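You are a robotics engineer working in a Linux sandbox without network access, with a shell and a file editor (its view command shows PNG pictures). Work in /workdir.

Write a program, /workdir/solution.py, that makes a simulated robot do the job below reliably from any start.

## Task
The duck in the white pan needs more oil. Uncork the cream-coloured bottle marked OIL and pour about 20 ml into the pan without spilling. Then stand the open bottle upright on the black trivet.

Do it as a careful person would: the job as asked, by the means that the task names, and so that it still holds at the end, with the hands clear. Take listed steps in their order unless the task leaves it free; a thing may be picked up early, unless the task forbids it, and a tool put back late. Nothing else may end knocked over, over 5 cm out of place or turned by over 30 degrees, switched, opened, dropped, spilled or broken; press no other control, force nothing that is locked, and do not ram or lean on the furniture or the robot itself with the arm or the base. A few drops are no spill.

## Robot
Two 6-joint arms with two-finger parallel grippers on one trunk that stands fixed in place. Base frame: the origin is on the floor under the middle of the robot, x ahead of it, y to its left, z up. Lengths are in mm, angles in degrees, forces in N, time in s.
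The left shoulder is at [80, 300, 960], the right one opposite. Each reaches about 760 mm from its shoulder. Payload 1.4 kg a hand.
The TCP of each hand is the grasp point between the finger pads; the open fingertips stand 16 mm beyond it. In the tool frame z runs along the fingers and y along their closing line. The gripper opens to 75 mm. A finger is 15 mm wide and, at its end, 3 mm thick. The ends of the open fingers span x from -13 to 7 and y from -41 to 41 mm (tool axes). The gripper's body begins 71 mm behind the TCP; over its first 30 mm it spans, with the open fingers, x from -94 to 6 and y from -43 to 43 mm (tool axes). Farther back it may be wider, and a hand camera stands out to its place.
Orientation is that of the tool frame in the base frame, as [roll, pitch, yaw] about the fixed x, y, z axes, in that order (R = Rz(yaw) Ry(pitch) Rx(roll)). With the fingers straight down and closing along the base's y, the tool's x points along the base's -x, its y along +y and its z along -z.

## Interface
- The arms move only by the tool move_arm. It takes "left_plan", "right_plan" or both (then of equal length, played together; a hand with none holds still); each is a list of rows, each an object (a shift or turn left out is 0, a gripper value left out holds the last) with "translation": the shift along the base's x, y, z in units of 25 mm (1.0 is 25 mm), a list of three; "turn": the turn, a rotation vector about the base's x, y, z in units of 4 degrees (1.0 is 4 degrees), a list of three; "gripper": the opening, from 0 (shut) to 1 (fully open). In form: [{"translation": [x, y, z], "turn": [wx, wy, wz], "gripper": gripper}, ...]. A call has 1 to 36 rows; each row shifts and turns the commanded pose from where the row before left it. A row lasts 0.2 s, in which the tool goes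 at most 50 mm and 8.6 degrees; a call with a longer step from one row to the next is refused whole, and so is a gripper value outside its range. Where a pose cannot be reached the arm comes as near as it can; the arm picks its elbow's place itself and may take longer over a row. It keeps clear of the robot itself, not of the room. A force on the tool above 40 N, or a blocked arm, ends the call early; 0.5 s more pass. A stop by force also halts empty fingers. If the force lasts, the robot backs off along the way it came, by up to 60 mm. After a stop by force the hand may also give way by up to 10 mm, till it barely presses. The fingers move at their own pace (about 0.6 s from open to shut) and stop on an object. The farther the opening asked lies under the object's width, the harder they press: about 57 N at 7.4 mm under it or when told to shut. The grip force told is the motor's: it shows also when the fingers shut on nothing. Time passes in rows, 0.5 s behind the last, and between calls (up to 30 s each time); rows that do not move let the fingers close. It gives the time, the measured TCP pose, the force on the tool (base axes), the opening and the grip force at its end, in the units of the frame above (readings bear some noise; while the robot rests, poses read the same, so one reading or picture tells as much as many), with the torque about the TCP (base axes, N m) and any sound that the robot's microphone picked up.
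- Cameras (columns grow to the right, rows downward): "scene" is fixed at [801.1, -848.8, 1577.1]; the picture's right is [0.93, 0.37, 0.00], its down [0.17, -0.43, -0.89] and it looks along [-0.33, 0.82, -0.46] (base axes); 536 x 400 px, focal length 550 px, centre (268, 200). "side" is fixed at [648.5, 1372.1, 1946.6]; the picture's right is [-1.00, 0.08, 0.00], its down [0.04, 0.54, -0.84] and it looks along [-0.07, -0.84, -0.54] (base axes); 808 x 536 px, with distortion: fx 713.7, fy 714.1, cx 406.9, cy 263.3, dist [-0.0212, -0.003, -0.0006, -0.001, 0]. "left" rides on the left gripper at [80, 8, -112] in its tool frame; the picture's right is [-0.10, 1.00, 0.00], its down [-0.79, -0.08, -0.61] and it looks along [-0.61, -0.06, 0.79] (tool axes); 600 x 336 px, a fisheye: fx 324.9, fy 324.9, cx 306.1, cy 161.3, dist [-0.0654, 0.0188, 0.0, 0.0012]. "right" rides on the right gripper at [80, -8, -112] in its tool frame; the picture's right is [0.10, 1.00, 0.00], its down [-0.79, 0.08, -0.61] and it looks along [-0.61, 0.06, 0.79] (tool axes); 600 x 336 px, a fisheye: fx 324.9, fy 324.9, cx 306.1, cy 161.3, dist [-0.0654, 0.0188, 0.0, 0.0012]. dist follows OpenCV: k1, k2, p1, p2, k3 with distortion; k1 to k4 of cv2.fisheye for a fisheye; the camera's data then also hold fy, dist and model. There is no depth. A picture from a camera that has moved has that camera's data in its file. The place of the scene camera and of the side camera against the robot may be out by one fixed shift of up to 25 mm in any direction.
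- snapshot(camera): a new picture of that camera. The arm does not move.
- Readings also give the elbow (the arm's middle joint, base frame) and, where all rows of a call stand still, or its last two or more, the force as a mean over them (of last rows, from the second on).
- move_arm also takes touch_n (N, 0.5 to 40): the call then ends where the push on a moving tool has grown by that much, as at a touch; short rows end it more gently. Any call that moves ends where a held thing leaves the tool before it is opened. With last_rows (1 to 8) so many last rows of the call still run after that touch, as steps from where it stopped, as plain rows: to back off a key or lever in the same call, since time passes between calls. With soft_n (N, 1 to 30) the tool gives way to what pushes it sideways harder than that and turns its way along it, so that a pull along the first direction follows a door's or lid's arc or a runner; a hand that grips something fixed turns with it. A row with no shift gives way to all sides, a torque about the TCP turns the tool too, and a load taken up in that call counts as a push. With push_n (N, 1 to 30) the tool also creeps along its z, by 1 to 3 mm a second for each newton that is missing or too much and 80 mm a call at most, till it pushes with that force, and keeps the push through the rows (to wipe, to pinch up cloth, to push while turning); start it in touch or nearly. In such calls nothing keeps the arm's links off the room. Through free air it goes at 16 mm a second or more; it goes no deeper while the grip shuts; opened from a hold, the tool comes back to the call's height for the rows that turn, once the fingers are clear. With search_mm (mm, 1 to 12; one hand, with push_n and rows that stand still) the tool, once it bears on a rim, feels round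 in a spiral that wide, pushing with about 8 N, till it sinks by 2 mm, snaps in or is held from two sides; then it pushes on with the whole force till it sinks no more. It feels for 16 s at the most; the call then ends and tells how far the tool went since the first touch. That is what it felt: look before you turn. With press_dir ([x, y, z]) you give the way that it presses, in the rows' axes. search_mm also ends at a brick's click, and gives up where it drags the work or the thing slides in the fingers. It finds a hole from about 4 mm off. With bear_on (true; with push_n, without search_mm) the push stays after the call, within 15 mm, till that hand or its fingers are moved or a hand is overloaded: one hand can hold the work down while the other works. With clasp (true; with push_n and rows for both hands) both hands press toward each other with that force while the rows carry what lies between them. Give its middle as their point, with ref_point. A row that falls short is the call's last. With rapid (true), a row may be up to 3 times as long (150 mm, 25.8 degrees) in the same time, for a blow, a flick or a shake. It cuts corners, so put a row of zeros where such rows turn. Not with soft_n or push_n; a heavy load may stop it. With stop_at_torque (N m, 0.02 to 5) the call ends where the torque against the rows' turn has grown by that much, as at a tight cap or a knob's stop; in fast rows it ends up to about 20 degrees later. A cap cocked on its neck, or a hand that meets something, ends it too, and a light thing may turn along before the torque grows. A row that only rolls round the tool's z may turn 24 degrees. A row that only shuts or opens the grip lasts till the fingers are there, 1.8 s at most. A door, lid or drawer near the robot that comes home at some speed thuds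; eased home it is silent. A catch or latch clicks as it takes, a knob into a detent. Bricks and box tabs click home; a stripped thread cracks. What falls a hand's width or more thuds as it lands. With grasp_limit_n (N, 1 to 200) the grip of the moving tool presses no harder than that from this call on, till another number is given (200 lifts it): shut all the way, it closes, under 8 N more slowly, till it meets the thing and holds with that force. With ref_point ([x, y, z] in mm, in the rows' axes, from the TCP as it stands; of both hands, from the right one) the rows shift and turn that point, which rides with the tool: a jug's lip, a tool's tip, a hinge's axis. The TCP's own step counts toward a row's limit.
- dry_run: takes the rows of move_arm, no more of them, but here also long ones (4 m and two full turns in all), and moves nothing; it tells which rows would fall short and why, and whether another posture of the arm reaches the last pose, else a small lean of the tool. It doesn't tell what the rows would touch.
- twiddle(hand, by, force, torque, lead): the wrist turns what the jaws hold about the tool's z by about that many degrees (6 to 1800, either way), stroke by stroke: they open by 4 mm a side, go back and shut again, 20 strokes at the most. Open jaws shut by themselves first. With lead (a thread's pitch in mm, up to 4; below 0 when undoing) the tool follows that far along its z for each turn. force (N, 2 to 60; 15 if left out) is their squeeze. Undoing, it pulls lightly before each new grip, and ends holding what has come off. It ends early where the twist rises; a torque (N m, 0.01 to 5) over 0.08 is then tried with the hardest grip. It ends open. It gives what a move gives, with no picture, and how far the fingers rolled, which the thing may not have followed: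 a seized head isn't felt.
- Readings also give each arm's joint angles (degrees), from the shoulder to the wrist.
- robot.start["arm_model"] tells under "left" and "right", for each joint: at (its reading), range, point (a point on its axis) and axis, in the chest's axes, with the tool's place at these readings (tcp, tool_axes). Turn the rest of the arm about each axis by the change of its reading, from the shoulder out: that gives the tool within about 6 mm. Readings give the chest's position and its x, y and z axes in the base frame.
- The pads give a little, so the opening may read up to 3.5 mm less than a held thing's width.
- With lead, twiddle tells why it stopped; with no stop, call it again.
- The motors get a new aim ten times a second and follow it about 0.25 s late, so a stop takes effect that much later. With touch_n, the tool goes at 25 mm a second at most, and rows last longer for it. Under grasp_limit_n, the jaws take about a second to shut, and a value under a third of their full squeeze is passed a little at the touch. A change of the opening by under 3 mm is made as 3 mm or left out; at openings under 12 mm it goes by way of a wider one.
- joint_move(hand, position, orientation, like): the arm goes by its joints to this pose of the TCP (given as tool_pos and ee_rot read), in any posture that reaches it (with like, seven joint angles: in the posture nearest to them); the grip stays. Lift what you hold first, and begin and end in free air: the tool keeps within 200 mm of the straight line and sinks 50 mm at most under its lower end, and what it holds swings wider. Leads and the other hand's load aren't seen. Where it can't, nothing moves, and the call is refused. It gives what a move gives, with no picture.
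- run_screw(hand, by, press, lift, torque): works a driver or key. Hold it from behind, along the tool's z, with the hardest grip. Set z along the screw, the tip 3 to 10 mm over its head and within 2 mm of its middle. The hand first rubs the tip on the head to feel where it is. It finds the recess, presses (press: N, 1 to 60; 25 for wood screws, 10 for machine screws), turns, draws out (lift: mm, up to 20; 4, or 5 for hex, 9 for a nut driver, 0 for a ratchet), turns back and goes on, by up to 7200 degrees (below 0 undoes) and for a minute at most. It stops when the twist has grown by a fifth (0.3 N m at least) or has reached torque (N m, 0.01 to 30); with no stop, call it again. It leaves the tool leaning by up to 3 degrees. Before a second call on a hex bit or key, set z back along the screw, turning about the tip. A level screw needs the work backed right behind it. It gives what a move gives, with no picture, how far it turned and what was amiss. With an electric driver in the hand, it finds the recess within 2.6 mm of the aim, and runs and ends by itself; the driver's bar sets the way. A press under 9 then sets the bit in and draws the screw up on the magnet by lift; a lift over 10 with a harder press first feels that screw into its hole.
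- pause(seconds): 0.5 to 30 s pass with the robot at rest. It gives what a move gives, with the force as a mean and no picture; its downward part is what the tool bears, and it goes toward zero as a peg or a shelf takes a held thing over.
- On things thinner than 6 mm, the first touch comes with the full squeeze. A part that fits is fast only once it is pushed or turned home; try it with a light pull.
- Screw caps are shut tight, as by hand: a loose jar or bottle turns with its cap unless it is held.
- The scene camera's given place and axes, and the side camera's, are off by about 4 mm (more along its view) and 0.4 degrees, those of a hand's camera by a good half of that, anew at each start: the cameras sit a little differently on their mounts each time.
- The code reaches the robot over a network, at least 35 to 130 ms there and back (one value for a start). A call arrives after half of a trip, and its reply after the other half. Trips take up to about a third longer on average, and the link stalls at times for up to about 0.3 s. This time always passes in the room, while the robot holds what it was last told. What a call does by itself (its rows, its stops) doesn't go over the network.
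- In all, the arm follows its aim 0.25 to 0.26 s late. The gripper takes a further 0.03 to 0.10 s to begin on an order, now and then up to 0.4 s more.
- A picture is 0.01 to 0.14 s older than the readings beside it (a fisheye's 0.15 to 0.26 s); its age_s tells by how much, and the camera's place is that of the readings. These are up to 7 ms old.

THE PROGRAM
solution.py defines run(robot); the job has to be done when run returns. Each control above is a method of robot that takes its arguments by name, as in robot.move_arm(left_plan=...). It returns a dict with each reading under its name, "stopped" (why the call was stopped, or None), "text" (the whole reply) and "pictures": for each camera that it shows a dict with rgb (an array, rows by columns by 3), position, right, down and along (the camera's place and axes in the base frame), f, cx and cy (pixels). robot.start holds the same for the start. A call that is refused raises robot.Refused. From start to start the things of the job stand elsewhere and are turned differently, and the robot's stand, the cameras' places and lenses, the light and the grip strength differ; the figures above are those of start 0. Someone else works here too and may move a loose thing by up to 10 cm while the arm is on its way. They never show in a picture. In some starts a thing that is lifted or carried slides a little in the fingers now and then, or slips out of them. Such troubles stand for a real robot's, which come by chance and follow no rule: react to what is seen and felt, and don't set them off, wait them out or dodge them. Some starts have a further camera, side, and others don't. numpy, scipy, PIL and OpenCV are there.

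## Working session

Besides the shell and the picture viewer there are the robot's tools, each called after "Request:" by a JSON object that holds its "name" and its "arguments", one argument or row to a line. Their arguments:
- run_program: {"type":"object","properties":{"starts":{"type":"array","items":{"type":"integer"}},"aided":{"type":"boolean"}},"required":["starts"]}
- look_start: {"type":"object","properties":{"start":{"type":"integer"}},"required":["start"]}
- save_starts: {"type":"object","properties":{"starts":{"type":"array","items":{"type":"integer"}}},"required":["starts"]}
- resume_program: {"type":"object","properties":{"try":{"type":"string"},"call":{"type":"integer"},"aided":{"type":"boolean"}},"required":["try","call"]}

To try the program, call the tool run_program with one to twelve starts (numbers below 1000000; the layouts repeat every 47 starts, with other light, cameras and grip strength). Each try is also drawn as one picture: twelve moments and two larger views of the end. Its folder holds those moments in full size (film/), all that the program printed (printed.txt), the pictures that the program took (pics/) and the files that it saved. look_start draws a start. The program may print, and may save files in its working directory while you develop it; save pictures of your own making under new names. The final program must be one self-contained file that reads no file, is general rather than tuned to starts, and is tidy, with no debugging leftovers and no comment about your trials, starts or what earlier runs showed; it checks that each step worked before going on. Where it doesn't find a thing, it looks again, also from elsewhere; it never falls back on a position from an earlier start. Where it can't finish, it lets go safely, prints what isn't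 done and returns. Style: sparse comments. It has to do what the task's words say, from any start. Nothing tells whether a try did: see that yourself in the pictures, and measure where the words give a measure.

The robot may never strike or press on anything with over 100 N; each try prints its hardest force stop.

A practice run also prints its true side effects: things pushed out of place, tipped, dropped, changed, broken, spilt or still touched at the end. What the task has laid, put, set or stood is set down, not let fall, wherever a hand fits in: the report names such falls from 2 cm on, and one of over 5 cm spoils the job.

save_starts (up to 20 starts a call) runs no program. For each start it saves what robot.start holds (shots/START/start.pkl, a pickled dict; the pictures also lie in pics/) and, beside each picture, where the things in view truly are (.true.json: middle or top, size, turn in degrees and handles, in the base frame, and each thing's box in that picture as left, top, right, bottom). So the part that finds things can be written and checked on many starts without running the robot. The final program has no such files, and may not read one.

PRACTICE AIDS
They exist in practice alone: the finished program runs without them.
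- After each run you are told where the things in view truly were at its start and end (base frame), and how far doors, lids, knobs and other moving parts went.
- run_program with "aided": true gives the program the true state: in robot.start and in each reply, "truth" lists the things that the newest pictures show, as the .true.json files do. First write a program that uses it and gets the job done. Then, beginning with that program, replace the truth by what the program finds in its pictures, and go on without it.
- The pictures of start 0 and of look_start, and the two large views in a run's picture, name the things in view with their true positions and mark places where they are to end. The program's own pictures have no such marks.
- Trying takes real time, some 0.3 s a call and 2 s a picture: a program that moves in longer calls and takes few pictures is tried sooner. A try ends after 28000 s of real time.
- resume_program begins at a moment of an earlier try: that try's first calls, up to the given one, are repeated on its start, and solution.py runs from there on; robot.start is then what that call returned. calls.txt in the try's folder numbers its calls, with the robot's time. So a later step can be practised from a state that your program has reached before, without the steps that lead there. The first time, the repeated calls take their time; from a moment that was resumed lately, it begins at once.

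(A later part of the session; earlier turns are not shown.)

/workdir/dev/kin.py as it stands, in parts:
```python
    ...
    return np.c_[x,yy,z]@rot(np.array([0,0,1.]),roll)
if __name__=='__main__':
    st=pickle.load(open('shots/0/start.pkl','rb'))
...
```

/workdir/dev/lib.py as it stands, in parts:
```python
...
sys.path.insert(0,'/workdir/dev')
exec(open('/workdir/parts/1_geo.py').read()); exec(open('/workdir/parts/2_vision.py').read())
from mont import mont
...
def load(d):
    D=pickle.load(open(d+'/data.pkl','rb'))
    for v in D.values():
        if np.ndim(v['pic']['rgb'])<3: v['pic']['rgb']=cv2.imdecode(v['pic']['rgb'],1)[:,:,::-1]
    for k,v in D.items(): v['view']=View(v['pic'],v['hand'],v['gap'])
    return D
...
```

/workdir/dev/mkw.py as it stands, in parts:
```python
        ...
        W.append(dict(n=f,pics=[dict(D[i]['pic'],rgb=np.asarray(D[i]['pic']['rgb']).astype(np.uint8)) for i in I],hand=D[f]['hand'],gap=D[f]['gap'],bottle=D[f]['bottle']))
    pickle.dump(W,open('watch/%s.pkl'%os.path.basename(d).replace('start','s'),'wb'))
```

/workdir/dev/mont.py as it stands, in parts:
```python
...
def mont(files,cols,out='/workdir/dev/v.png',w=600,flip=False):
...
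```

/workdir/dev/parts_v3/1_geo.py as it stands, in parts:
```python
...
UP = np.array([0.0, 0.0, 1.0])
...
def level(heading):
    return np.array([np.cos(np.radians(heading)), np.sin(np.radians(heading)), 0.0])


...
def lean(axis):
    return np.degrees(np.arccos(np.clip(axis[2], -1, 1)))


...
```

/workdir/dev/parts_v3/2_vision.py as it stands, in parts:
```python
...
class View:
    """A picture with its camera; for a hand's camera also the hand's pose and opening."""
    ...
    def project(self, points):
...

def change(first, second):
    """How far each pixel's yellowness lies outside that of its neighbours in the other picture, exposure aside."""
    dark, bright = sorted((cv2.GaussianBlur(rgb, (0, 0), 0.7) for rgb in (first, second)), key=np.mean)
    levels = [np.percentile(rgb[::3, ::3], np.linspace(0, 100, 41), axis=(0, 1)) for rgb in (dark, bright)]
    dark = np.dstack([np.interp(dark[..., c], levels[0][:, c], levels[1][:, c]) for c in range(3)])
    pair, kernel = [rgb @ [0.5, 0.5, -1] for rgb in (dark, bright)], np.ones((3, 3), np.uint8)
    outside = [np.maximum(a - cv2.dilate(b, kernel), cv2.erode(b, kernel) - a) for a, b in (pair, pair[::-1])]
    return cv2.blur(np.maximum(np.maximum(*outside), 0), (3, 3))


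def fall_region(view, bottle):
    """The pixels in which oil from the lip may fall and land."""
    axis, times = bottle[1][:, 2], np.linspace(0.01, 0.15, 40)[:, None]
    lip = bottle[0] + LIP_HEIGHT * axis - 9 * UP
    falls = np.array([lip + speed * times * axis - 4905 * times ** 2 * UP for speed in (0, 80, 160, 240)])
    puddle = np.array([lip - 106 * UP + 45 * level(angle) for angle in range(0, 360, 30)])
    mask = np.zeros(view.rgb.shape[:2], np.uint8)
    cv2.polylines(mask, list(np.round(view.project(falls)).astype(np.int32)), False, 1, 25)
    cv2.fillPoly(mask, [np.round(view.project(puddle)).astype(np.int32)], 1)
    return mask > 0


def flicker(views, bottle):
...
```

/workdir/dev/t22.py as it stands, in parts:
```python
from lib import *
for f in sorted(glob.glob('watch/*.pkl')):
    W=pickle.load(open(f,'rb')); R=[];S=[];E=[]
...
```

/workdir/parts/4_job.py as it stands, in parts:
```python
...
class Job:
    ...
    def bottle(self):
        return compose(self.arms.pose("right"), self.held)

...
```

```bash
cd /workdir/dev && cat > t23.py <<'EOF'
from lib import *
def change2(first, second, sig=(1.3,0.8), base=0.03, k=2.0):
    dark, bright = sorted((first, second), key=np.mean)
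    dark,bright=[cv2.GaussianBlur(rgb,(0,0),sigmaX=sig[0],sigmaY=sig[1]) for rgb in (dark,bright)]
    levels = [np.percentile(rgb[::3, ::3], np.linspace(0, 100, 41), axis=(0, 1)) for rgb in (dark, bright)]
    dark = np.dstack([np.interp(dark[..., c], levels[0][:, c], levels[1][:, c]) for c in range(3)]).astype(np.float32)
    M=np.array([[.2,.5],[.2,.5],[.2,-1]],np.float32)
    a,b=dark@M,bright@M
    gv,gu=np.gradient((a+b)/2,axis=(0,1))
    slope=np.sqrt((gu**2+gv**2).sum(-1)); diff=np.linalg.norm(a-b,axis=-1)
    steep=slope>np.percentile(slope,97)
    shake=np.percentile(diff[steep]/slope[steep],75)
    return diff-k*shake*cv2.dilate(slope,np.ones((3,3))),shake,diff
if __name__=='__main__':
  out={}
  for f in sorted(glob.glob('watch/*.pkl')):
    W=pickle.load(open(f,'rb')); rows=[]
    for w in W:
        V=[View(p,w['hand'],w['gap']) for p in w['pics']]; reg=fall_region(V[0],w['bottle'])
        C=[change2(a.rgb,b.rgb) for a,b in zip(V,V[1:])]
        rows.append((lean(w['bottle'][1][:,2]),[c[0][reg].max() for c in C],[c[1] for c in C],[c[2][reg].max() for c in C],[change(a.rgb,b.rgb)[reg].max() for a,b in zip(V,V[1:])]))
    out[f[6:-4]]=rows
  pickle.dump(out,open('t23.pkl','wb'))
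EOF
time python t23.py; cat > t24.py <<'EOF'
import pickle,numpy as np,sys
for k,rows in pickle.load(open('t23.pkl','rb')).items():
    q=np.median([r[1] for r in rows[:12]]); qo=np.median([r[4] for r in rows[:12]]); qr=np.median([r[3] for r in rows[:12]])
    print(k,'quiet %.1f raw %.1f old %.1f shake %.3f'%(q,qr,qo,np.median([r[2] for r in rows])))
    print('   ',' '.join('%.1f[%s]'%(r[0],','.join('%.0f'%(x/q) if x/q>3 else '%.1f'%(x/q) for x in r[1])) for r in rows if max(r[1])>1.8*q))
EOF
python t24.py
```

```text
033_s1 quiet 1.9 raw 2.7 old 0.8 shake 0.030
    76.3[0.7,1.6,2.7,0.6] 79.7[1.8,1.5,0.7,1.3] 84.9[19,19,17,15] 87.6[32,33,35,29]
033_s13 quiet 2.1 raw 3.3 old 1.3 shake 0.055
    84.4[1.1,2.0,1.0,0.9] 86.2[1.0,1.0,1.7,2.1] 87.6[14,14,10,8] 90.6[14,18,19,11]
033_s14 quiet 4.0 raw 4.7 old 2.6 shake 0.086
    84.4[8,11,10,15] 86.9[20,20,15,16]
033_s3 quiet 3.5 raw 4.3 old 1.8 shake 0.070
    79.5[1.2,0.9,2.4,1.0] 81.3[1.8,1.3,1.1,1.8] 81.7[2.2,1.2,1.2,1.0] 83.1[0.8,1.1,1.2,5] 85.3[2.5,0.9,0.8,0.9] 87.2[9,8,13,4] 90.0[25,22,16,23]
033_s8 quiet 4.6 raw 6.5 old 1.0 shake 0.038
    80.6[0.7,0.5,0.3,1.8] 82.5[1.6,0.9,1.8,0.7] 85.3[0.8,1.5,2.4,0.5] 87.3[10,4,3.0,1.0] 88.1[11,12,12,8] 90.8[9,9,10,10]
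034_s15 quiet 6.0 raw 9.2 old 2.6 shake 0.071
    75.9[2.5,3.0,2.0,2.7] 76.5[1.9,2.0,2.5,1.2] 76.9[0.9,1.9,2.3,1.0] 77.2[0.6,0.9,2.2,0.9] 78.6[0.9,0.9,2.0,0.7] 80.7[0.8,0.7,1.8,0.8] 85.0[4,1.5,2.2,2.5] 85.0[1.7,13,5,1.4] 85.9[2.8,3,4,2.4] 86.4[6,7,10,5] 88.8[10,10,7,6]
034_s7 quiet 5.1 raw 6.9 old 1.1 shake 0.033
    81.4[2.6,0.6,1.4,1.8] 82.0[1.3,1.0,0.8,2.1] 83.4[3,0.8,1.4,1.2] 83.9[1.9,1.6,1.3,1.5] 85.3[1.8,0.9,1.0,0.6] 90.6[3,5,9,18] 93.4[8,10,10,7]
035_s15 quiet 3.5 raw 4.1 old 2.3 shake 0.083
    75.7[1.2,2.3,1.0,1.0] 79.2[3,1.0,1.1,1.2] 84.7[2.7,1.0,1.0,1.1] 86.7[3,1.2,1.1,1.0] 87.3[9,9,8,6] 89.6[11,14,15,17]
035_s16 quiet 2.4 raw 2.9 old 1.6 shake 0.055
    77.4[1.0,1.2,1.1,2.9] 79.3[1.0,2.4,0.9,0.9] 79.7[2.4,1.0,1.0,0.9] 84.3[1.0,2.3,1.1,1.0] 85.9[1.0,0.9,1.0,1.9] 87.8[2.5,1.1,1.2,1.0] 88.7[1.0,1.5,2.0,1.1] 90.2[4,10,3,1.1] 90.7[12,20,17,16] 93.5[18,18,21,14]
035_s17 quiet 2.4 raw 3.5 old 0.8 shake 0.040
    84.3[1.9,0.8,1.1,1.0] 85.8[2.8,2.0,3,0.7] 86.3[0.8,0.5,4,0.7] 87.1[19,9,9,9] 89.8[32,29,17,23]
036_s10 quiet 3.5 raw 4.8 old 2.1 shake 0.066
    81.7[2.0,1.9,1.1,1.0] 84.5[2.2,1.0,2.3,1.1] 85.1[1.3,1.3,1.0,1.9] 76.3[1.0,1.1,1.8,1.0]
036_s15 quiet 5.2 raw 7.5 old 2.4 shake 0.065
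    75.1[2.3,1.0,1.2,1.3] 80.6[1.9,1.2,1.0,0.8] 81.2[1.9,0.8,1.0,1.2] 83.6[1.0,0.7,1.4,1.8] 83.7[1.8,1.8,0.8,1.1] 86.3[2.6,3,4,2.5] 86.4[2.4,2.6,3,1.8] 87.0[8,5,6,10] 87.6[4,4,6,6] 88.1[7,5,2.4,6] 90.2[5,5,7,5]
036_s18 quiet 6.1 raw 8.0 old 1.1 shake 0.042
    74.7[2.2,1.0,1.0,1.8] 76.1[0.5,0.5,2.4,0.6] 77.0[0.6,2.3,1.5,1.3] 77.9[1.3,1.0,2.3,1.0] 78.3[2.4,1.4,0.9,1.4] 78.9[0.9,0.8,1.3,3] 79.4[1.1,0.6,2.7,0.9] 82.7[1.3,1.3,0.9,2.6] 83.5[1.5,0.9,0.7,2.0] 85.1[1.5,1.3,0.8,2.1] 85.5[0.6,0.7,1.3,2.1] 87.6[9,10,4,5] 90.9[8,12,8,5]
036_s21 quiet 4.6 raw 6.7 old 1.9 shake 0.056
    75.4[1.6,1.1,1.5,2.3] 77.9[1.6,2.2,1.0,1.2] 79.4[1.7,6,2.9,1.8] 80.5[0.9,1.9,0.6,0.7] 81.3[1.0,1.8,1.0,0.6] 81.5[1.0,2.6,1.0,3] 82.3[3,5,1.2,1.5] 82.6[2.2,2.2,1.1,0.9] 84.3[2.2,1.0,1.4,1.1] 84.9[1.0,0.8,0.9,1.8] 86.7[1.3,2.2,1.9,0.8] 87.6[2.0,1.1,0.8,1.0] 89.5[2.7,3,0.6,1.1] 90.1[3,4,21,18] 92.8[11,7,11,12]
041_s10 quiet 4.1 raw 6.0 old 2.1 shake 0.069
    75.6[2.0,0.7,0.8,1.4] 76.3[0.8,1.9,1.9,1.4] 76.6[0.9,1.9,0.9,1.0] 77.6[1.4,1.4,0.9,1.8] 78.1[1.3,2.0,0.8,1.1] 80.5[1.0,1.0,2.2,1.9] 80.7[0.8,0.8,0.8,1.8] 86.9[1.5,1.1,2.3,1.3] 88.7[0.8,0.9,1.0,2.2] 89.7[1.6,2.2,1.6,0.9] 90.6[2.9,8,7,8] 90.9[1.6,1.3,2.2,1.7] 91.2[4,5,3,5] 92.2[6,9,8,7] 92.5[8,7,7,7] 92.9[7,9,6,13] 93.1[7,8,9,6] 93.9[10,14,11,9] 94.0[10,6,6,3] 94.8[9,9,11,9] 96.2[9,7,11,3]
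041_s15 quiet 6.4 raw 8.2 old 2.4 shake 0.062
    73.1[1.2,2.2,1.2,1.5] 73.1[1.9,1.4,0.7,0.7] 74.6[1.2,1.1,1.8,0.9] 83.8[2.0,0.9,1.0,1.0] 86.5[19,8,5,13] 89.4[7,7,9,5]
041_s19 quiet 4.6 raw 5.7 old 0.9 shake 0.027
    76.0[1.0,2.0,0.9,0.8] 77.9[0.5,1.0,0.6,2.6] 81.1[0.6,0.3,1.1,2.8] 86.6[2.7,1.2,1.8,1.7] 87.3[2.2,4,4,3] 87.7[9,8,9,5] 88.1[5,5,13,12] 90.5[5,8,3,2.5] 91.2[6,4,6,5] 91.6[9,8,9,7] 92.1[2.7,3,2.5,12] 92.6[5,5,10,6] 93.1[11,4,2.8,2.8] 93.6[1.0,2.4,2.1,9] 94.1[12,4,3,4] 97.4[4,7,6,7] 97.6[4,6,6,6] 98.5[17,23,18,22] 99.4[19,20,22,15]
041_s20 quiet 5.6 raw 7.3 old 2.1 shake 0.059
    77.4[1.3,2.0,0.7,1.3] 78.5[1.8,2.3,1.5,0.9] 79.5[0.6,1.6,0.8,1.8] 81.1[0.7,2.6,1.5,1.0] 84.2[1.8,1.0,0.6,1.2] 84.5[2.4,0.9,0.5,1.2] 86.4[1.9,0.6,0.6,0.6] 89.6[1.9,0.6,0.8,1.1] 90.4[2.1,2.7,2.5,1.7] 91.0[4,20,17,5] 93.5[5,7,7,5]
real	1m21.241s
user	1m21.059s
sys	0m0.360s
```

```bash
cd /workdir/dev && cat > t25.py <<'EOF'
from t23 import *
ims=[]
for name,t in (('036_s18',78.9),('036_s21',82.3),('041_s19',81.1),('034_s15',75.9),('034_s7',83.4),('041_s20',81.1)):
    W=pickle.load(open('watch/%s.pkl'%name,'rb')); w=min(W,key=lambda w:abs(lean(w['bottle'][1][:,2])-t))
    V=[View(p,w['hand'],w['gap']) for p in w['pics']]; reg=fall_region(V[0],w['bottle'])
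    C=[change2(a.rgb,b.rgb) for a,b in zip(V,V[1:])]; i=int(np.argmax([c[0][reg].max() for c in C]))
    print(name,[round(float(v.rgb.mean()),1) for v in V],i,C[i][1],C[i][0][reg].max())
    e=(cv2.dilate(reg.astype(np.uint8),np.ones((3,3)))>0)&~reg
    for im in (V[i].rgb[:,:,::-1].copy(),V[i+1].rgb[:,:,::-1].copy(),np.dstack([np.clip(C[i][2]*16,0,255)]*3)):
        im[e]=(0,255,0); ims.append(im[::-1,::-1][40:190,70:340].astype(np.uint8).copy())
mont(ims,3,w=540)
EOF
python t25.py
```

```text
036_s18 [92.3, 85.8, 98.0, 96.5, 96.8] 3 0.0296864 19.727728
036_s21 [91.8, 93.1, 89.2, 83.9, 92.7] 1 0.12829094 24.10159
041_s19 [84.1, 84.1, 92.0, 85.3, 90.1] 3 0.121858135 12.865408
034_s15 [92.8, 95.6, 95.3, 102.3, 99.4] 1 0.07009305 17.780502
034_s7 [79.1, 83.8, 83.2, 84.8, 79.3] 0 0.24646476 16.608667
041_s20 [93.2, 87.0, 83.0, 87.9, 87.5] 1 0.06121491 14.757312
```

View /workdir/dev/v.png

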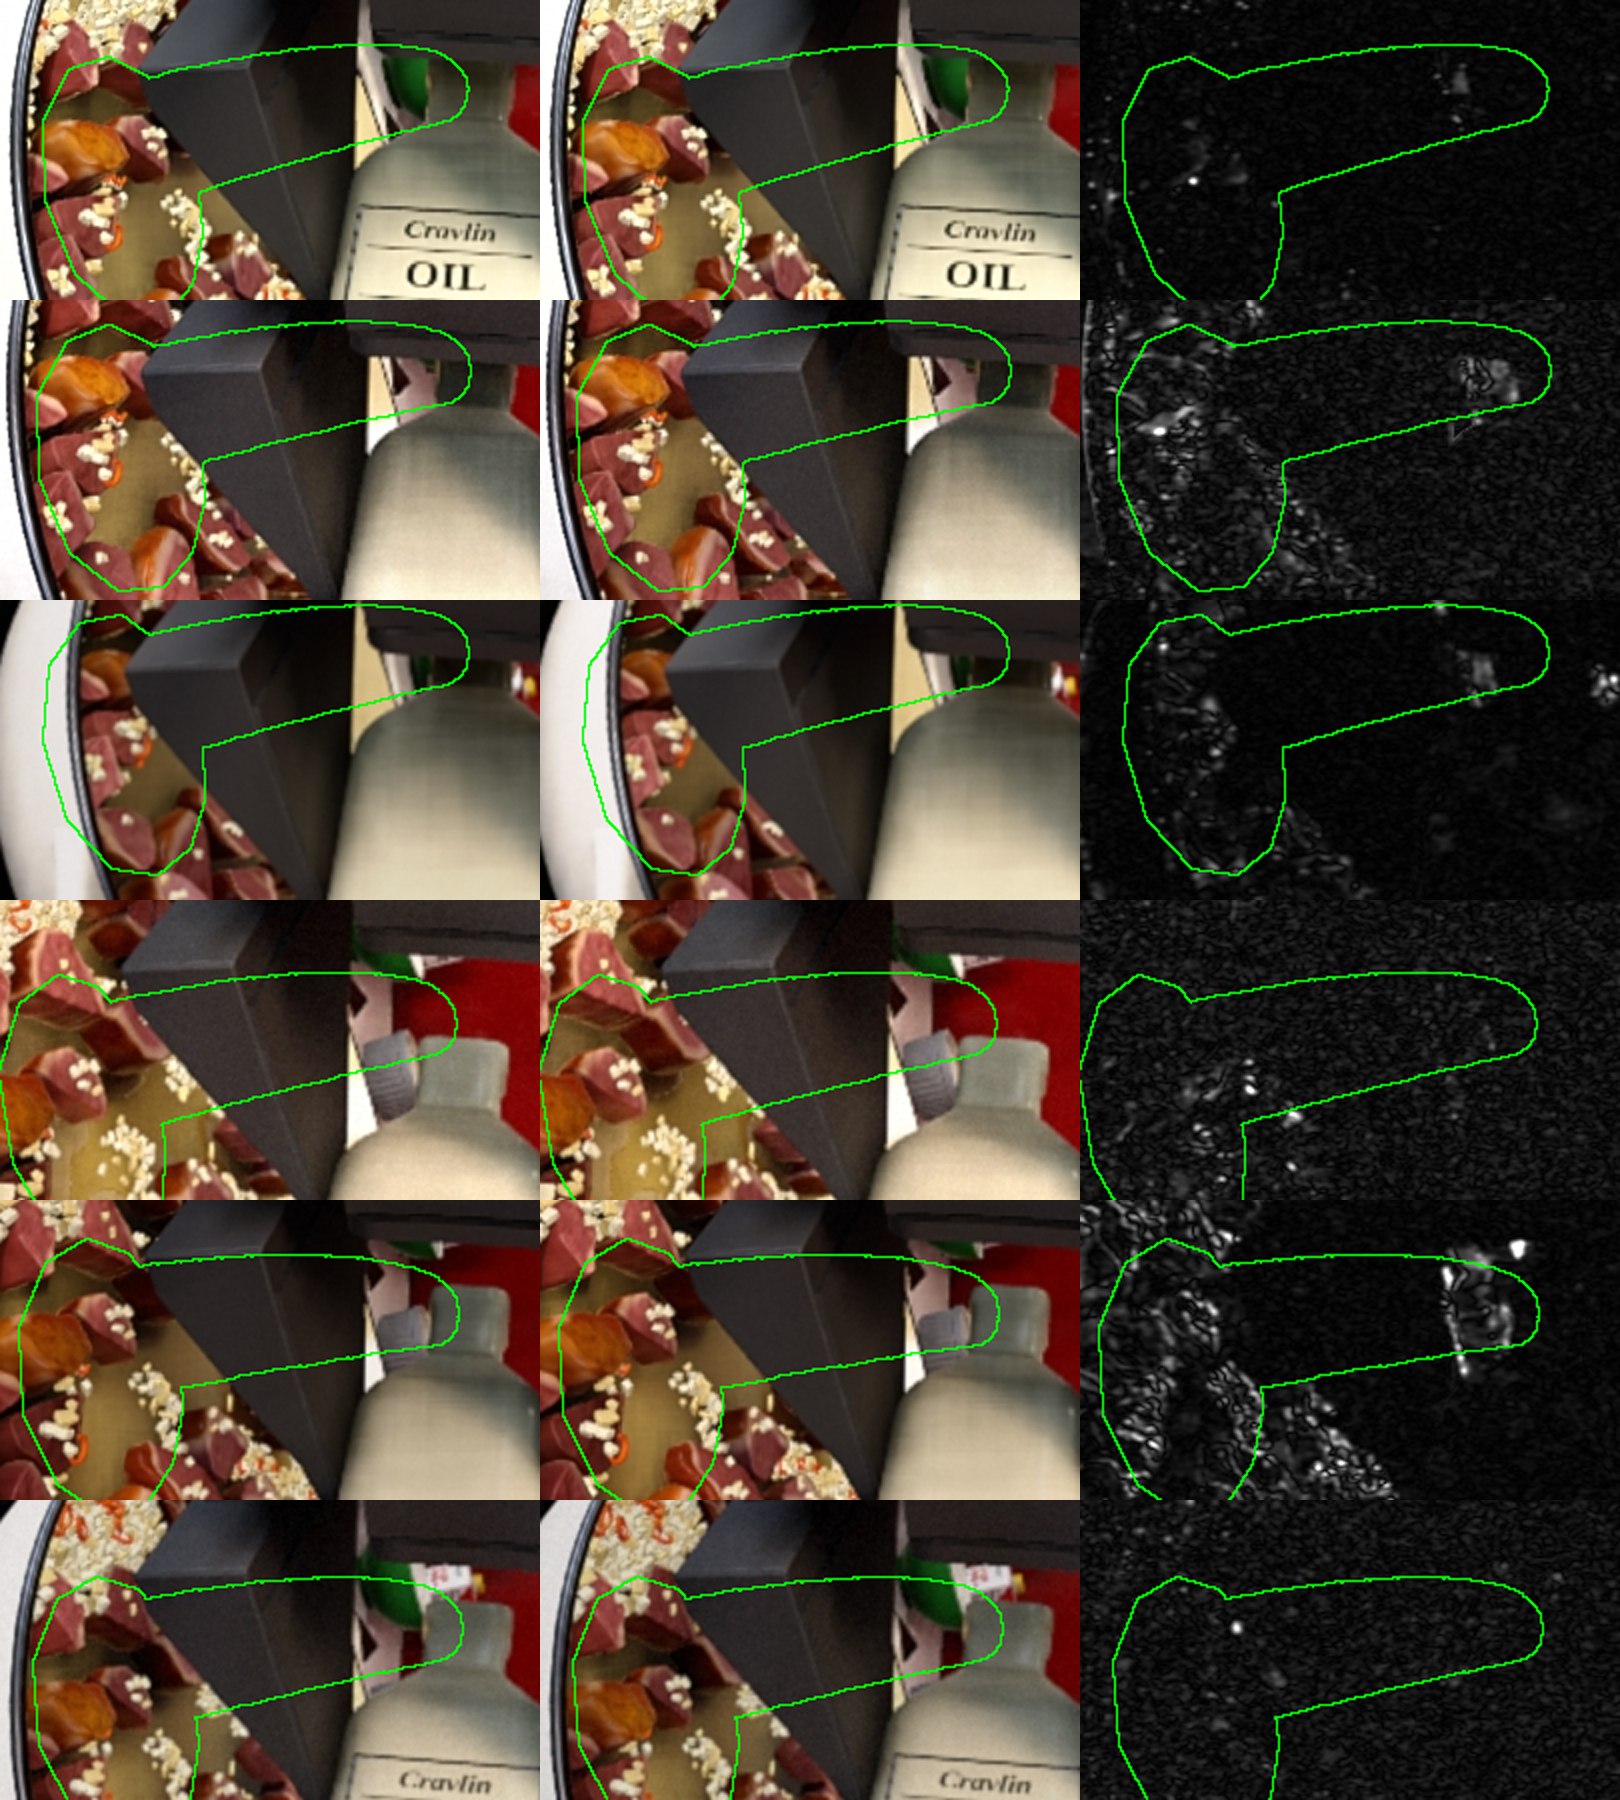

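```bash
cd /workdir/dev && cat > t26.py <<'EOF'
from t23 import *
def window(view,bottle):
    axis=bottle[1][:,2]
    corners=np.array([bottle[0]+h*axis-d*UP for h,d in ((122,5),(160,5),(164,45),(122,45))])
    m=np.zeros(view.rgb.shape[:2],np.uint8); cv2.fillPoly(m,[np.round(view.project(corners)).astype(np.int32)],1)
    return m>0
def puddle(view,bottle):
    lip=bottle[0]+152*bottle[1][:,2]
    pts=np.array([lip-115*UP+45*level(a) for a in range(0,360,30)])
    m=np.zeros(view.rgb.shape[:2],np.uint8); cv2.fillPoly(m,[np.round(view.project(pts)).astype(np.int32)],1)
    return m>0
if __name__=='__main__':
  out={}
  for f in sorted(glob.glob('watch/*.pkl')):
    W=pickle.load(open(f,'rb')); rows=[]
    for w in W:
        V=[View(p,w['hand'],w['gap']) for p in w['pics']]; reg=window(V[0],w['bottle']); pud=puddle(V[0],w['bottle'])
        C=[change2(a.rgb,b.rgb) for a,b in zip(V,V[1:])]
        rows.append((lean(w['bottle'][1][:,2]),[c[0][reg].max() for c in C],[c[1] for c in C],[c[2][reg].max() for c in C],[c[0][pud].max() for c in C]))
    out[f[6:-4]]=rows
  pickle.dump(out,open('t23.pkl','wb'))
EOF
python t26.py; python t24.py
```

```text
033_s1 quiet 1.6 raw 2.3 old 1.2 shake 0.030
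    76.3[0.7,1.5,2.1,0.7] 77.3[3,1.0,0.9,0.6] 77.9[1.3,2.5,1.3,0.8] 82.1[1.2,1.9,1.6,0.9] 84.6[1.0,0.8,0.6,2.0] 84.9[23,22,15,18] 87.6[38,39,42,34]
033_s13 quiet 2.1 raw 3.3 old 1.9 shake 0.055
    85.6[1.0,2.3,0.9,0.8] 86.2[1.0,0.8,1.1,2.1] 87.6[14,14,6,8] 90.6[14,13,15,11]
033_s14 quiet 3.6 raw 4.4 old 4.0 shake 0.086
    84.4[8,13,11,16] 86.9[22,23,16,17]
033_s3 quiet 2.9 raw 4.6 old 2.8 shake 0.070
    79.5[0.9,0.9,2.8,1.2] 80.9[2.1,1.0,1.2,1.5] 81.7[2.7,1.5,1.6,0.8] 82.8[0.9,1.2,2.1,2.0] 83.1[1.0,1.0,1.6,6] 85.3[3,0.9,0.8,1.1] 87.2[9,8,10,0.9] 90.0[30,27,19,27]
033_s8 quiet 3.8 raw 5.1 old 1.5 shake 0.038
    80.6[0.8,0.6,0.6,2.2] 81.5[1.5,2.2,1.2,1.6] 83.8[1.3,0.8,0.6,2.0] 84.8[1.8,0.9,2.0,1.0] 85.3[0.9,1.8,0.5,0.6] 85.8[1.1,1.0,0.4,2.0] 87.3[12,0.4,0.5,0.3] 88.1[13,15,15,9] 90.8[11,10,12,12]
034_s15 quiet 5.1 raw 9.2 old 5.6 shake 0.071
    76.9[0.7,1.5,2.7,1.1] 78.6[1.2,1.0,2.3,0.7] 85.0[2.9,4,10,3] 85.0[4,8,4,6] 85.9[6,5,6,4] 86.4[5,4,7,7] 88.8[6,11,9,8]
034_s7 quiet 4.4 raw 5.6 old 4.2 shake 0.033
    84.8[1.9,0.3,1.0,0.5] 85.3[1.9,0.7,1.0,0.9] 90.6[4,6,8,4] 93.4[9,12,11,7]
035_s15 quiet 3.2 raw 3.8 old 3.5 shake 0.083
    75.7[1.1,2.4,0.9,1.0] 79.2[3,1.3,0.9,1.0] 81.0[0.9,2.3,1.0,1.0] 84.7[3.0,1.3,0.9,1.0] 87.3[10,10,4,4] 89.6[13,15,17,19]
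035_s16 quiet 2.1 raw 2.6 old 2.4 shake 0.055
    77.1[1.1,2.0,0.9,1.1] 77.4[1.1,1.3,1.3,3] 81.1[1.8,1.1,1.0,1.0] 82.9[1.0,2.0,1.0,1.0] 83.8[0.9,2.0,1.1,1.3] 84.3[0.9,2.6,1.0,1.0] 85.4[1.7,1.3,1.9,1.1] 85.9[1.1,1.0,1.1,2.2] 87.3[1.1,1.3,2.0,1.0] 87.8[2.8,0.9,0.9,1.0] 88.2[2.4,0.9,1.2,1.0] 88.7[0.9,1.8,2.3,1.0] 90.2[4,1.6,1.0,1.3] 90.7[14,23,19,19] 93.5[19,20,22,16]
035_s17 quiet 2.3 raw 3.2 old 1.1 shake 0.040
    84.0[4,0.6,0.5,0.9] 84.3[2.1,0.8,1.2,1.0] 85.3[0.7,0.6,1.1,1.9] 85.8[2.7,2.1,1.6,0.8] 87.1[21,10,9,9] 89.8[30,31,18,24]
036_s10 quiet 3.1 raw 3.6 old 3.3 shake 0.066
    79.4[0.9,1.1,1.0,1.9]
036_s15 quiet 3.5 raw 5.5 old 4.7 shake 0.065
    75.0[1.7,0.8,0.3,2.0] 79.3[2.2,1.5,1.0,1.3] 81.2[1.4,1.2,1.5,1.8] 82.6[0.9,2.1,1.6,1.4] 83.0[1.6,2.0,1.6,1.0] 83.7[2.6,2.7,1.0,1.0] 85.6[2.5,1.8,0.9,1.0] 86.3[4,5,6,4] 86.4[4,4,5,2.6] 87.0[12,5,3,8] 87.6[6,7,2.4,2.2] 88.1[10,7,3,9] 90.2[8,8,10,7]
036_s18 quiet 3.3 raw 5.1 old 5.5 shake 0.042
    74.5[1.0,0.5,0.5,2.4] 75.0[0.9,0.4,0.6,1.9] 76.1[0.5,0.9,4,0.6] 77.9[1.0,1.0,2.0,2.6] 78.3[2.9,2.6,0.9,1.2] 78.9[0.8,0.7,0.8,1.9] 79.8[0.9,1.9,0.9,1.3] 81.6[1.0,2.4,0.8,0.5] 83.1[1.8,1.1,1.6,1.5] 87.6[6,5,5,7] 90.9[10,13,8,8]
036_s21 quiet 2.9 raw 4.0 old 4.5 shake 0.056
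    76.2[1.9,1.1,0.9,2.6] 77.2[2.0,0.9,1.0,0.9] 77.9[1.2,1.4,1.1,5] 78.6[1.1,1.6,2.6,1.0] 78.9[2.6,0.9,1.7,2.2] 79.4[2.7,9,5,2.8] 80.5[1.1,1.6,1.8,1.5] 80.5[1.4,2.6,1.0,0.9] 81.3[1.6,1.9,1.6,0.9] 81.5[1.6,4,1.6,0.9] 82.3[2.4,2.2,1.8,1.8] 82.6[2.1,1.0,1.6,1.2] 83.6[0.9,2.4,1.9,1.2] 83.9[1.4,1.2,4,4] 84.3[1.3,1.2,0.9,4] 84.9[1.6,0.8,1.4,3] 85.8[1.8,1.8,1.3,1.2] 86.3[0.9,2.1,1.9,0.9] 86.7[2.0,0.9,1.8,1.1] 87.3[1.2,1.0,0.9,2.3] 89.5[1.9,1.1,0.9,0.9] 90.1[5,6,8,6] 92.8[17,11,18,18]
041_s10 quiet 3.1 raw 4.0 old 3.8 shake 0.069
    76.3[0.9,2.5,1.0,1.5] 77.6[1.9,1.5,1.0,1.0] 84.1[1.1,0.9,3,0.9] 86.9[1.0,1.1,3,1.8] 88.7[1.0,1.1,1.3,2.9] 89.0[0.9,1.6,1.9,1.0] 89.7[2.1,2.9,1.6,1.2] 90.6[4,11,10,11] 90.9[1.4,1.5,2.9,2.3] 91.2[5,7,4,7] 92.2[8,13,11,9] 92.5[11,9,9,9] 92.9[9,12,8,18] 93.1[9,11,11,7] 93.9[14,18,15,12] 94.0[14,9,8,4] 94.8[12,12,15,12] 96.2[12,9,10,5]
041_s15 quiet 3.3 raw 4.4 old 5.4 shake 0.062
    73.1[2.0,0.9,0.8,2.4] 76.8[1.0,1.0,2.1,1.0] 77.3[1.1,2.2,1.1,1.9] 77.7[0.9,1.9,1.3,0.9] 81.0[1.3,2.0,1.3,1.0] 81.9[1.9,1.3,1.6,0.9] 85.1[1.4,2.0,1.6,1.6] 86.5[6,15,10,9] 89.4[6,7,5,10]
041_s19 quiet 1.4 raw 2.5 old 4.6 shake 0.027
    74.1[1.2,0.7,1.2,2.8] 74.4[0.7,3,2.0,1.8] 75.1[4,0.8,1.2,0.6] 75.2[0.8,3,1.9,0.6] 76.0[0.7,1.9,0.8,0.8] 76.8[1.0,2.4,0.7,1.1] 77.2[0.8,5,1.2,2.4] 77.6[0.8,2.1,0.8,0.8] 78.4[0.7,4,1.1,0.7] 79.1[1.8,1.2,3,2.9] 79.0[1.0,1.3,1.3,2.0] 80.4[2.2,0.7,0.8,0.8] 81.1[0.7,0.9,4,2.5] 83.1[1.5,0.7,0.7,1.9] 83.8[2.0,1.6,0.9,1.4] 86.2[0.7,0.8,4,0.8] 86.6[9,4,6,6] 87.3[7,12,12,10] 87.7[29,24,17,10] 88.1[16,14,8,11] 90.5[16,25,10,1.1] 91.2[20,13,20,16] 91.6[27,26,28,21] 92.1[7,11,8,38] 92.6[16,16,31,20] 93.1[36,12,9,9] 93.6[3,8,7,28] 94.1[38,14,10,12] 97.4[12,23,20,21] 97.6[12,19,18,20] 98.5[56,62,59,42] 99.4[53,24,21,20]
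041_s20 quiet 3.3 raw 5.0 old 5.0 shake 0.059
    76.0[0.8,3,2.1,2.4] 76.4[2.1,1.1,3,0.9] 77.1[5,0.9,3,0.9] 80.3[2.2,1.7,1.8,2.4] 81.7[0.8,2.0,1.4,1.7] 83.1[1.1,1.9,1.4,1.2] 86.4[2.0,1.0,0.9,0.9] 86.7[0.9,0.9,1.1,2.1] 89.6[3,1.0,1.3,0.9] 90.4[4,4,1.7,0.8] 91.0[6,4,5,6] 93.5[9,12,12,8]
```

```bash
cd /workdir/dev && cat > t27.py <<'EOF'
from t26 import *
ON={'033_s1':84.9,'033_s13':87.6,'033_s14':84.4,'033_s3':87.2,'033_s8':87.3,'034_s15':85.0,'034_s7':90.6,'035_s15':87.3,'035_s16':90.2,'035_s17':87.1,'036_s10':99,'036_s15':86.3,'036_s18':87.6,'036_s21':90.1,'041_s10':90.6,'041_s15':86.5,'041_s19':86.6,'041_s20':90.4}
S=pickle.load(open('t23.pkl','rb')); out={}
for name,on in ON.items():
    W=pickle.load(open('watch/%s.pkl'%name,'rb')); rows=[]; flow=False
    for w,s in zip(W,S[name]):
        V=[View(p,w['hand'],w['gap']) for p in w['pics']]; reg=window(V[0],w['bottle']); t=lean(w['bottle'][1][:,2])
        flow=flow or t>on-0.06
        vv,uu=np.nonzero(reg); box=np.s_[vv.min()-10:vv.max()+11,uu.min()-10:uu.max()+11]
        pairs=[]
        for a,b in zip(V,V[1:]):
            dark,bright=sorted((a.rgb,b.rgb),key=np.mean)
            levels=[np.percentile(cv2.GaussianBlur(rgb,(0,0),.7)[::3,::3],np.linspace(0,100,41),axis=(0,1)) for rgb in (dark,bright)]
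            dark=np.dstack([np.interp(dark[box][...,c],levels[0][:,c],levels[1][:,c]) for c in range(3)]).astype(np.float32)
            pairs.append((dark,bright[box].copy()))
        rows.append(dict(t=t,flow=flow,reg=reg[box],pairs=pairs,shake=s[2]))
    out[name]=rows
pickle.dump(out,open('crops.pkl','wb'))
EOF
python t27.py; cat > t28.py <<'EOF'
import pickle,numpy as np,cv2,itertools
C=pickle.load(open('crops.pkl','rb'))
def metric(a,b,reg,shake,lum,yel,sx,sy,dog,k,log):
    if log: a,b=[140*np.log(x+log) for x in (a,b)]
    M=np.array([[lum/3,yel/2],[lum/3,yel/2],[lum/3,-yel]],np.float32) if lum>=0 else np.array([[(1+lum)/2,0],[(1+lum)/2,0],[-1,0]],np.float32)
    a,b=a@M,b@M
    def f(x):
        y=cv2.GaussianBlur(x,(0,0),sigmaX=sx,sigmaY=sy)
        return y-cv2.GaussianBlur(x,(0,0),sigmaX=sx,sigmaY=dog) if dog else y
    a,b=f(a),f(b)
    gv,gu=np.gradient((a+b)/2,axis=(0,1)); slope=np.sqrt((gu**2+gv**2).sum(-1)); diff=np.linalg.norm(a-b,axis=-1)
    return (diff-k*shake*cv2.dilate(slope,np.ones((3,3))))[reg].max()
def run(*p):
    Q=[];F=[];per={}
    for name,rows in C.items():
        v=np.array([[metric(a,b,r['reg'],s,*p) for (a,b),s in zip(r['pairs'],r['shake'])] for r in rows]); fl=np.array([r['flow'] for r in rows])
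        q=np.median(v[~fl]); m=np.median(v,1)/q
        Q+=list(m[~fl]); F+=list(m[fl][:5]); per[name]=(v/q,fl,q)
    return np.sort(Q)[::-1],np.sort(F),per
if __name__=='__main__':
    for p in [(.6,1,1.3,.8,0,2,0),(0,1,1.3,.8,0,2,0),(.3,1,1.3,.8,0,2,0),(-.3,1,1.3,.8,0,2,0),(-.6,1,1.3,.8,0,2,0),(0,1,1.3,.8,3,2,0),(.3,1,1.3,.8,3,2,0),(.6,1,1.3,.8,3,2,0),(-.3,1,1.3,.8,3,2,0),(-.3,1,2,.8,3,2,0),(.3,1,2,.8,3,2,0),(.3,1,1.3,.8,3,2,40),(0,1,1.3,.8,3,2,40),(-.3,1,1.3,.8,3,2,40),(.3,1,1.3,.8,3,4,0),(.3,1,1.3,.8,3,1,0),(.3,1,1,.6,2,2,0)]:
        Q,F,_=run(*p); print(p,'quiet',Q[[0,1,2,5,10,25]].round(1),'flow',F[[0,1,2,4,6,10,20,30]].round(1),'sep %.2f'%(np.exp(np.mean(np.log(F[2:20])))/np.mean(Q[:8])))
EOF
python t28.py
```

```text
(0.6, 1, 1.3, 0.8, 0, 2, 0) quiet [3.4 2.8 2.4 2.2 2.  1.6] flow [ 0.4  0.5  1.4  2.7  4.2  5.6  7.5 11.2] sep 1.92
(0, 1, 1.3, 0.8, 0, 2, 0) quiet [2.4 2.3 1.7 1.7 1.4 1.2] flow [0.9 1.  1.  1.2 1.6 2.1 4.3 7.5] sep 1.17
(0.3, 1, 1.3, 0.8, 0, 2, 0) quiet [3.1 2.1 1.9 1.8 1.5 1.3] flow [0.6 0.7 1.  2.1 2.5 3.7 6.4 9. ] sep 1.72
(-0.3, 1, 1.3, 0.8, 0, 2, 0) quiet [2.3 2.1 2.  1.8 1.6 1.3] flow [0.8 0.8 1.  2.3 2.7 4.4 6.5 9.4] sep 1.98
(-0.6, 1, 1.3, 0.8, 0, 2, 0) quiet [2.7 2.7 2.3 2.1 1.9 1.5] flow [0.6 0.7 1.  2.3 3.9 5.6 7.6 9.8] sep 2.07
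(0, 1, 1.3, 0.8, 3, 2, 0) quiet [2.  1.5 1.4 1.4 1.2 1.1] flow [0.9 1.  1.  1.1 1.2 1.6 3.2 5.7] sep 1.15
(0.3, 1, 1.3, 0.8, 3, 2, 0) quiet [2.1 2.  2.  1.7 1.5 1.3] flow [0.7 0.8 1.1 1.6 2.6 3.  4.8 7.2] sep 1.53
(0.6, 1, 1.3, 0.8, 3, 2, 0) quiet [2.8 2.6 2.4 2.  1.9 1.6] flow [0.4 0.6 1.8 2.3 3.4 4.1 6.4 8.8] sep 1.71
(-0.3, 1, 1.3, 0.8, 3, 2, 0) quiet [2.1 2.  1.7 1.6 1.5 1.2] flow [0.7 0.8 1.  1.8 2.4 3.6 5.1 7. ] sep 1.82
(-0.3, 1, 2, 0.8, 3, 2, 0) quiet [2.  1.9 1.7 1.5 1.4 1.3] flow [0.8 0.8 0.9 1.8 2.4 3.6 5.2 7.7] sep 1.85
(0.3, 1, 2, 0.8, 3, 2, 0) quiet [2.2 2.  2.  1.7 1.6 1.3] flow [0.7 0.8 1.  1.5 2.4 2.9 5.3 7.4] sep 1.52
(0.3, 1, 1.3, 0.8, 3, 2, 40) quiet [1.4 1.4 1.4 1.2 1.2 1.1] flow [0.9 1.  1.1 1.1 1.5 1.9 3.1 4.4] sep 1.39
(0, 1, 1.3, 0.8, 3, 2, 40) quiet [1.3 1.3 1.2 1.2 1.2 1.1] flow [0.9 0.9 1.1 1.2 1.3 1.7 2.5 3.7] sep 1.32
(-0.3, 1, 1.3, 0.8, 3, 2, 40) quiet [1.5 1.5 1.5 1.3 1.3 1.2] flow [0.8 1.1 1.1 1.2 1.7 2.1 3.4 4.6] sep 1.41
(0.3, 1, 1.3, 0.8, 3, 4, 0) quiet [2.1 2.1 1.9 1.7 1.5 1.2] flow [0.7 0.8 1.1 1.6 2.4 3.1 4.9 7.3] sep 1.53
(0.3, 1, 1.3, 0.8, 3, 1, 0) quiet [2.3 1.9 1.8 1.7 1.6 1.3] flow [0.6 0.7 1.2 1.6 2.7 3.  4.8 7.2] sep 1.58
(0.3, 1, 1, 0.6, 2, 2, 0) quiet [1.9 1.8 1.8 1.8 1.5 1.3] flow [0.6 0.7 1.1 1.4 2.1 2.4 3.8 5.8] sep 1.34
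```

```bash
cd /workdir && python - <<'EOF'
p='parts/2_vision.py'; s=open(p).read()
i=s.index('def change(first, second):')
s=s[:i]+'''def change(first, second):
    """How much each pixel's yellowness differs between two pictures, exposure and shake aside."""
    dark, bright = sorted((first, second), key=np.mean)
    levels = [np.percentile(rgb[::2, ::2], np.linspace(0, 100, 41), axis=(0, 1)) for rgb in (dark, bright)]
    dark = np.dstack([np.interp(dark[..., c], levels[0][:, c], levels[1][:, c]) for c in range(3)])
    a, b = (gaussian_filter(rgb @ [0.25, 0.25, -1], (0.8, 1.6)) for rgb in (dark, bright))
    differs, slope = np.abs(a - b), np.hypot(*np.gradient((a + b) / 2))
    steep = slope > np.percentile(slope, 97)
    shake = np.percentile(differs[steep] / slope[steep], 75)
    return differs - 2 * shake * maximum_filter(slope, 3)


def flicker(views, bottle):
    """How much stirs under the tipped bottle's neck from each picture, taken at rest, to the next."""
    corners = np.array([bottle[0] + height * bottle[1][:, 2] - drop * UP
                        for height, drop in ((122, 5), (160, 5), (164, 45), (122, 45))])
    outline = np.round(views[0].project(corners)).astype(np.int32)
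    region = cv2.fillPoly(np.zeros(views[0].rgb.shape[:2], np.uint8), [outline], 1) > 0
    return [change(a.rgb, b.rgb)[region].max() for a, b in zip(views, views[1:])]


'''
s=s.replace('outline = np.round(views','pixels = np.round(views').replace('[outline], 1)','[pixels], 1)')
open(p,'w').write(s)
EOF
cd dev; cat > t29.py <<'EOF'
from lib import *
out={}
for f in sorted(glob.glob('watch/*.pkl')):
    W=pickle.load(open(f,'rb'))
    out[f[6:-4]]=[(lean(w['bottle'][1][:,2]),flicker([View(p,w['hand'],w['gap']) for p in w['pics']],w['bottle'])) for w in W]
pickle.dump(out,open('t29.pkl','wb'))
for k,rows in out.items():
    q=np.median([r[1] for r in rows[:12]])
    print(k,'quiet %.1f'%q,' '.join('%.1f[%s]'%(r[0],','.join('%.0f'%(x/q) if x/q>3 else '%.1f'%(x/q) for x in r[1])) for r in rows if np.median(r[1])>1.7*q or np.mean(r[1])>1.8*q))
EOF
time python t29.py
```

```text
033_s1 quiet 1.5 84.9[13,14,5,7] 87.6[23,38,50,39]
033_s13 quiet 2.1 87.6[15,15,5,8] 90.6[14,14,13,8]
033_s14 quiet 3.7 84.4[7,6,4,6] 86.9[18,19,18,19]
033_s3 quiet 2.9 87.2[5,8,10,1.1] 90.0[35,31,22,28]
033_s8 quiet 2.5 81.5[2.9,2.3,0.9,1.8] 87.3[22,0.8,0.6,0.6] 88.1[9,10,6,5] 90.8[10,9,9,7]
034_s15 quiet 4.1 85.0[4,4,10,3] 85.0[4,8,4,8] 85.9[9,4,7,4] 86.4[8,5,10,10] 88.8[8,16,11,10]
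034_s7 quiet 3.0 90.6[4,7,9,5] 93.4[13,17,16,10]
035_s15 quiet 3.3 87.3[10,11,3,4] 89.6[14,17,18,20]
035_s16 quiet 2.3 90.7[7,12,20,19] 93.5[19,21,23,17]
035_s17 quiet 1.9 85.8[2.3,2.1,1.4,0.9] 87.1[8,2.4,3,3] 89.8[38,21,24,24]
036_s10 quiet 3.2 
036_s15 quiet 3.5 86.3[3,4,5,2.5] 86.4[4,3,3,1.9] 87.0[8,5,1.6,6] 87.6[7,7,2.6,2.0] 88.1[12,8,2.3,9] 90.2[7,9,9,9]
036_s18 quiet 2.8 87.6[6,5,4,6] 90.9[12,13,8,7]
036_s21 quiet 3.1 79.4[1.8,5,2.9,1.9] 83.9[1.0,1.1,2.7,3.0] 90.1[4,4,10,5] 92.8[16,12,19,19]
041_s10 quiet 3.3 90.6[2.8,10,8,11] 91.2[5,7,3,6] 92.2[7,9,9,9] 92.5[8,6,7,7] 92.9[9,7,8,16] 93.1[9,10,11,8] 93.9[12,14,12,10] 94.0[12,9,8,4] 94.8[11,12,9,6] 96.2[11,9,8,5]
041_s15 quiet 3.4 86.5[5,16,7,8] 89.4[6,7,5,7]
041_s19 quiet 1.5 81.1[1.1,1.2,2.6,2.7] 86.6[7,3,6,6] 87.3[6,11,11,10] 87.7[23,19,13,5] 88.1[18,11,7,10] 90.5[17,19,9,1.3] 91.2[13,9,13,14] 91.6[24,19,27,21] 92.1[2.4,7,6,35] 92.6[6,8,33,11] 93.1[34,7,7,8] 93.6[3,8,6,18] 94.1[37,11,6,9] 97.4[10,14,16,18] 97.6[9,12,11,19] 98.5[40,35,34,36] 99.4[30,15,9,13]
041_s20 quiet 3.3 77.1[4,0.8,2.9,0.9] 90.4[3,4,1.0,0.8] 91.0[4,3,5,6] 93.5[9,6,9,10]
real	1m11.295s
user	1m7.534s
sys	0m0.929s
```

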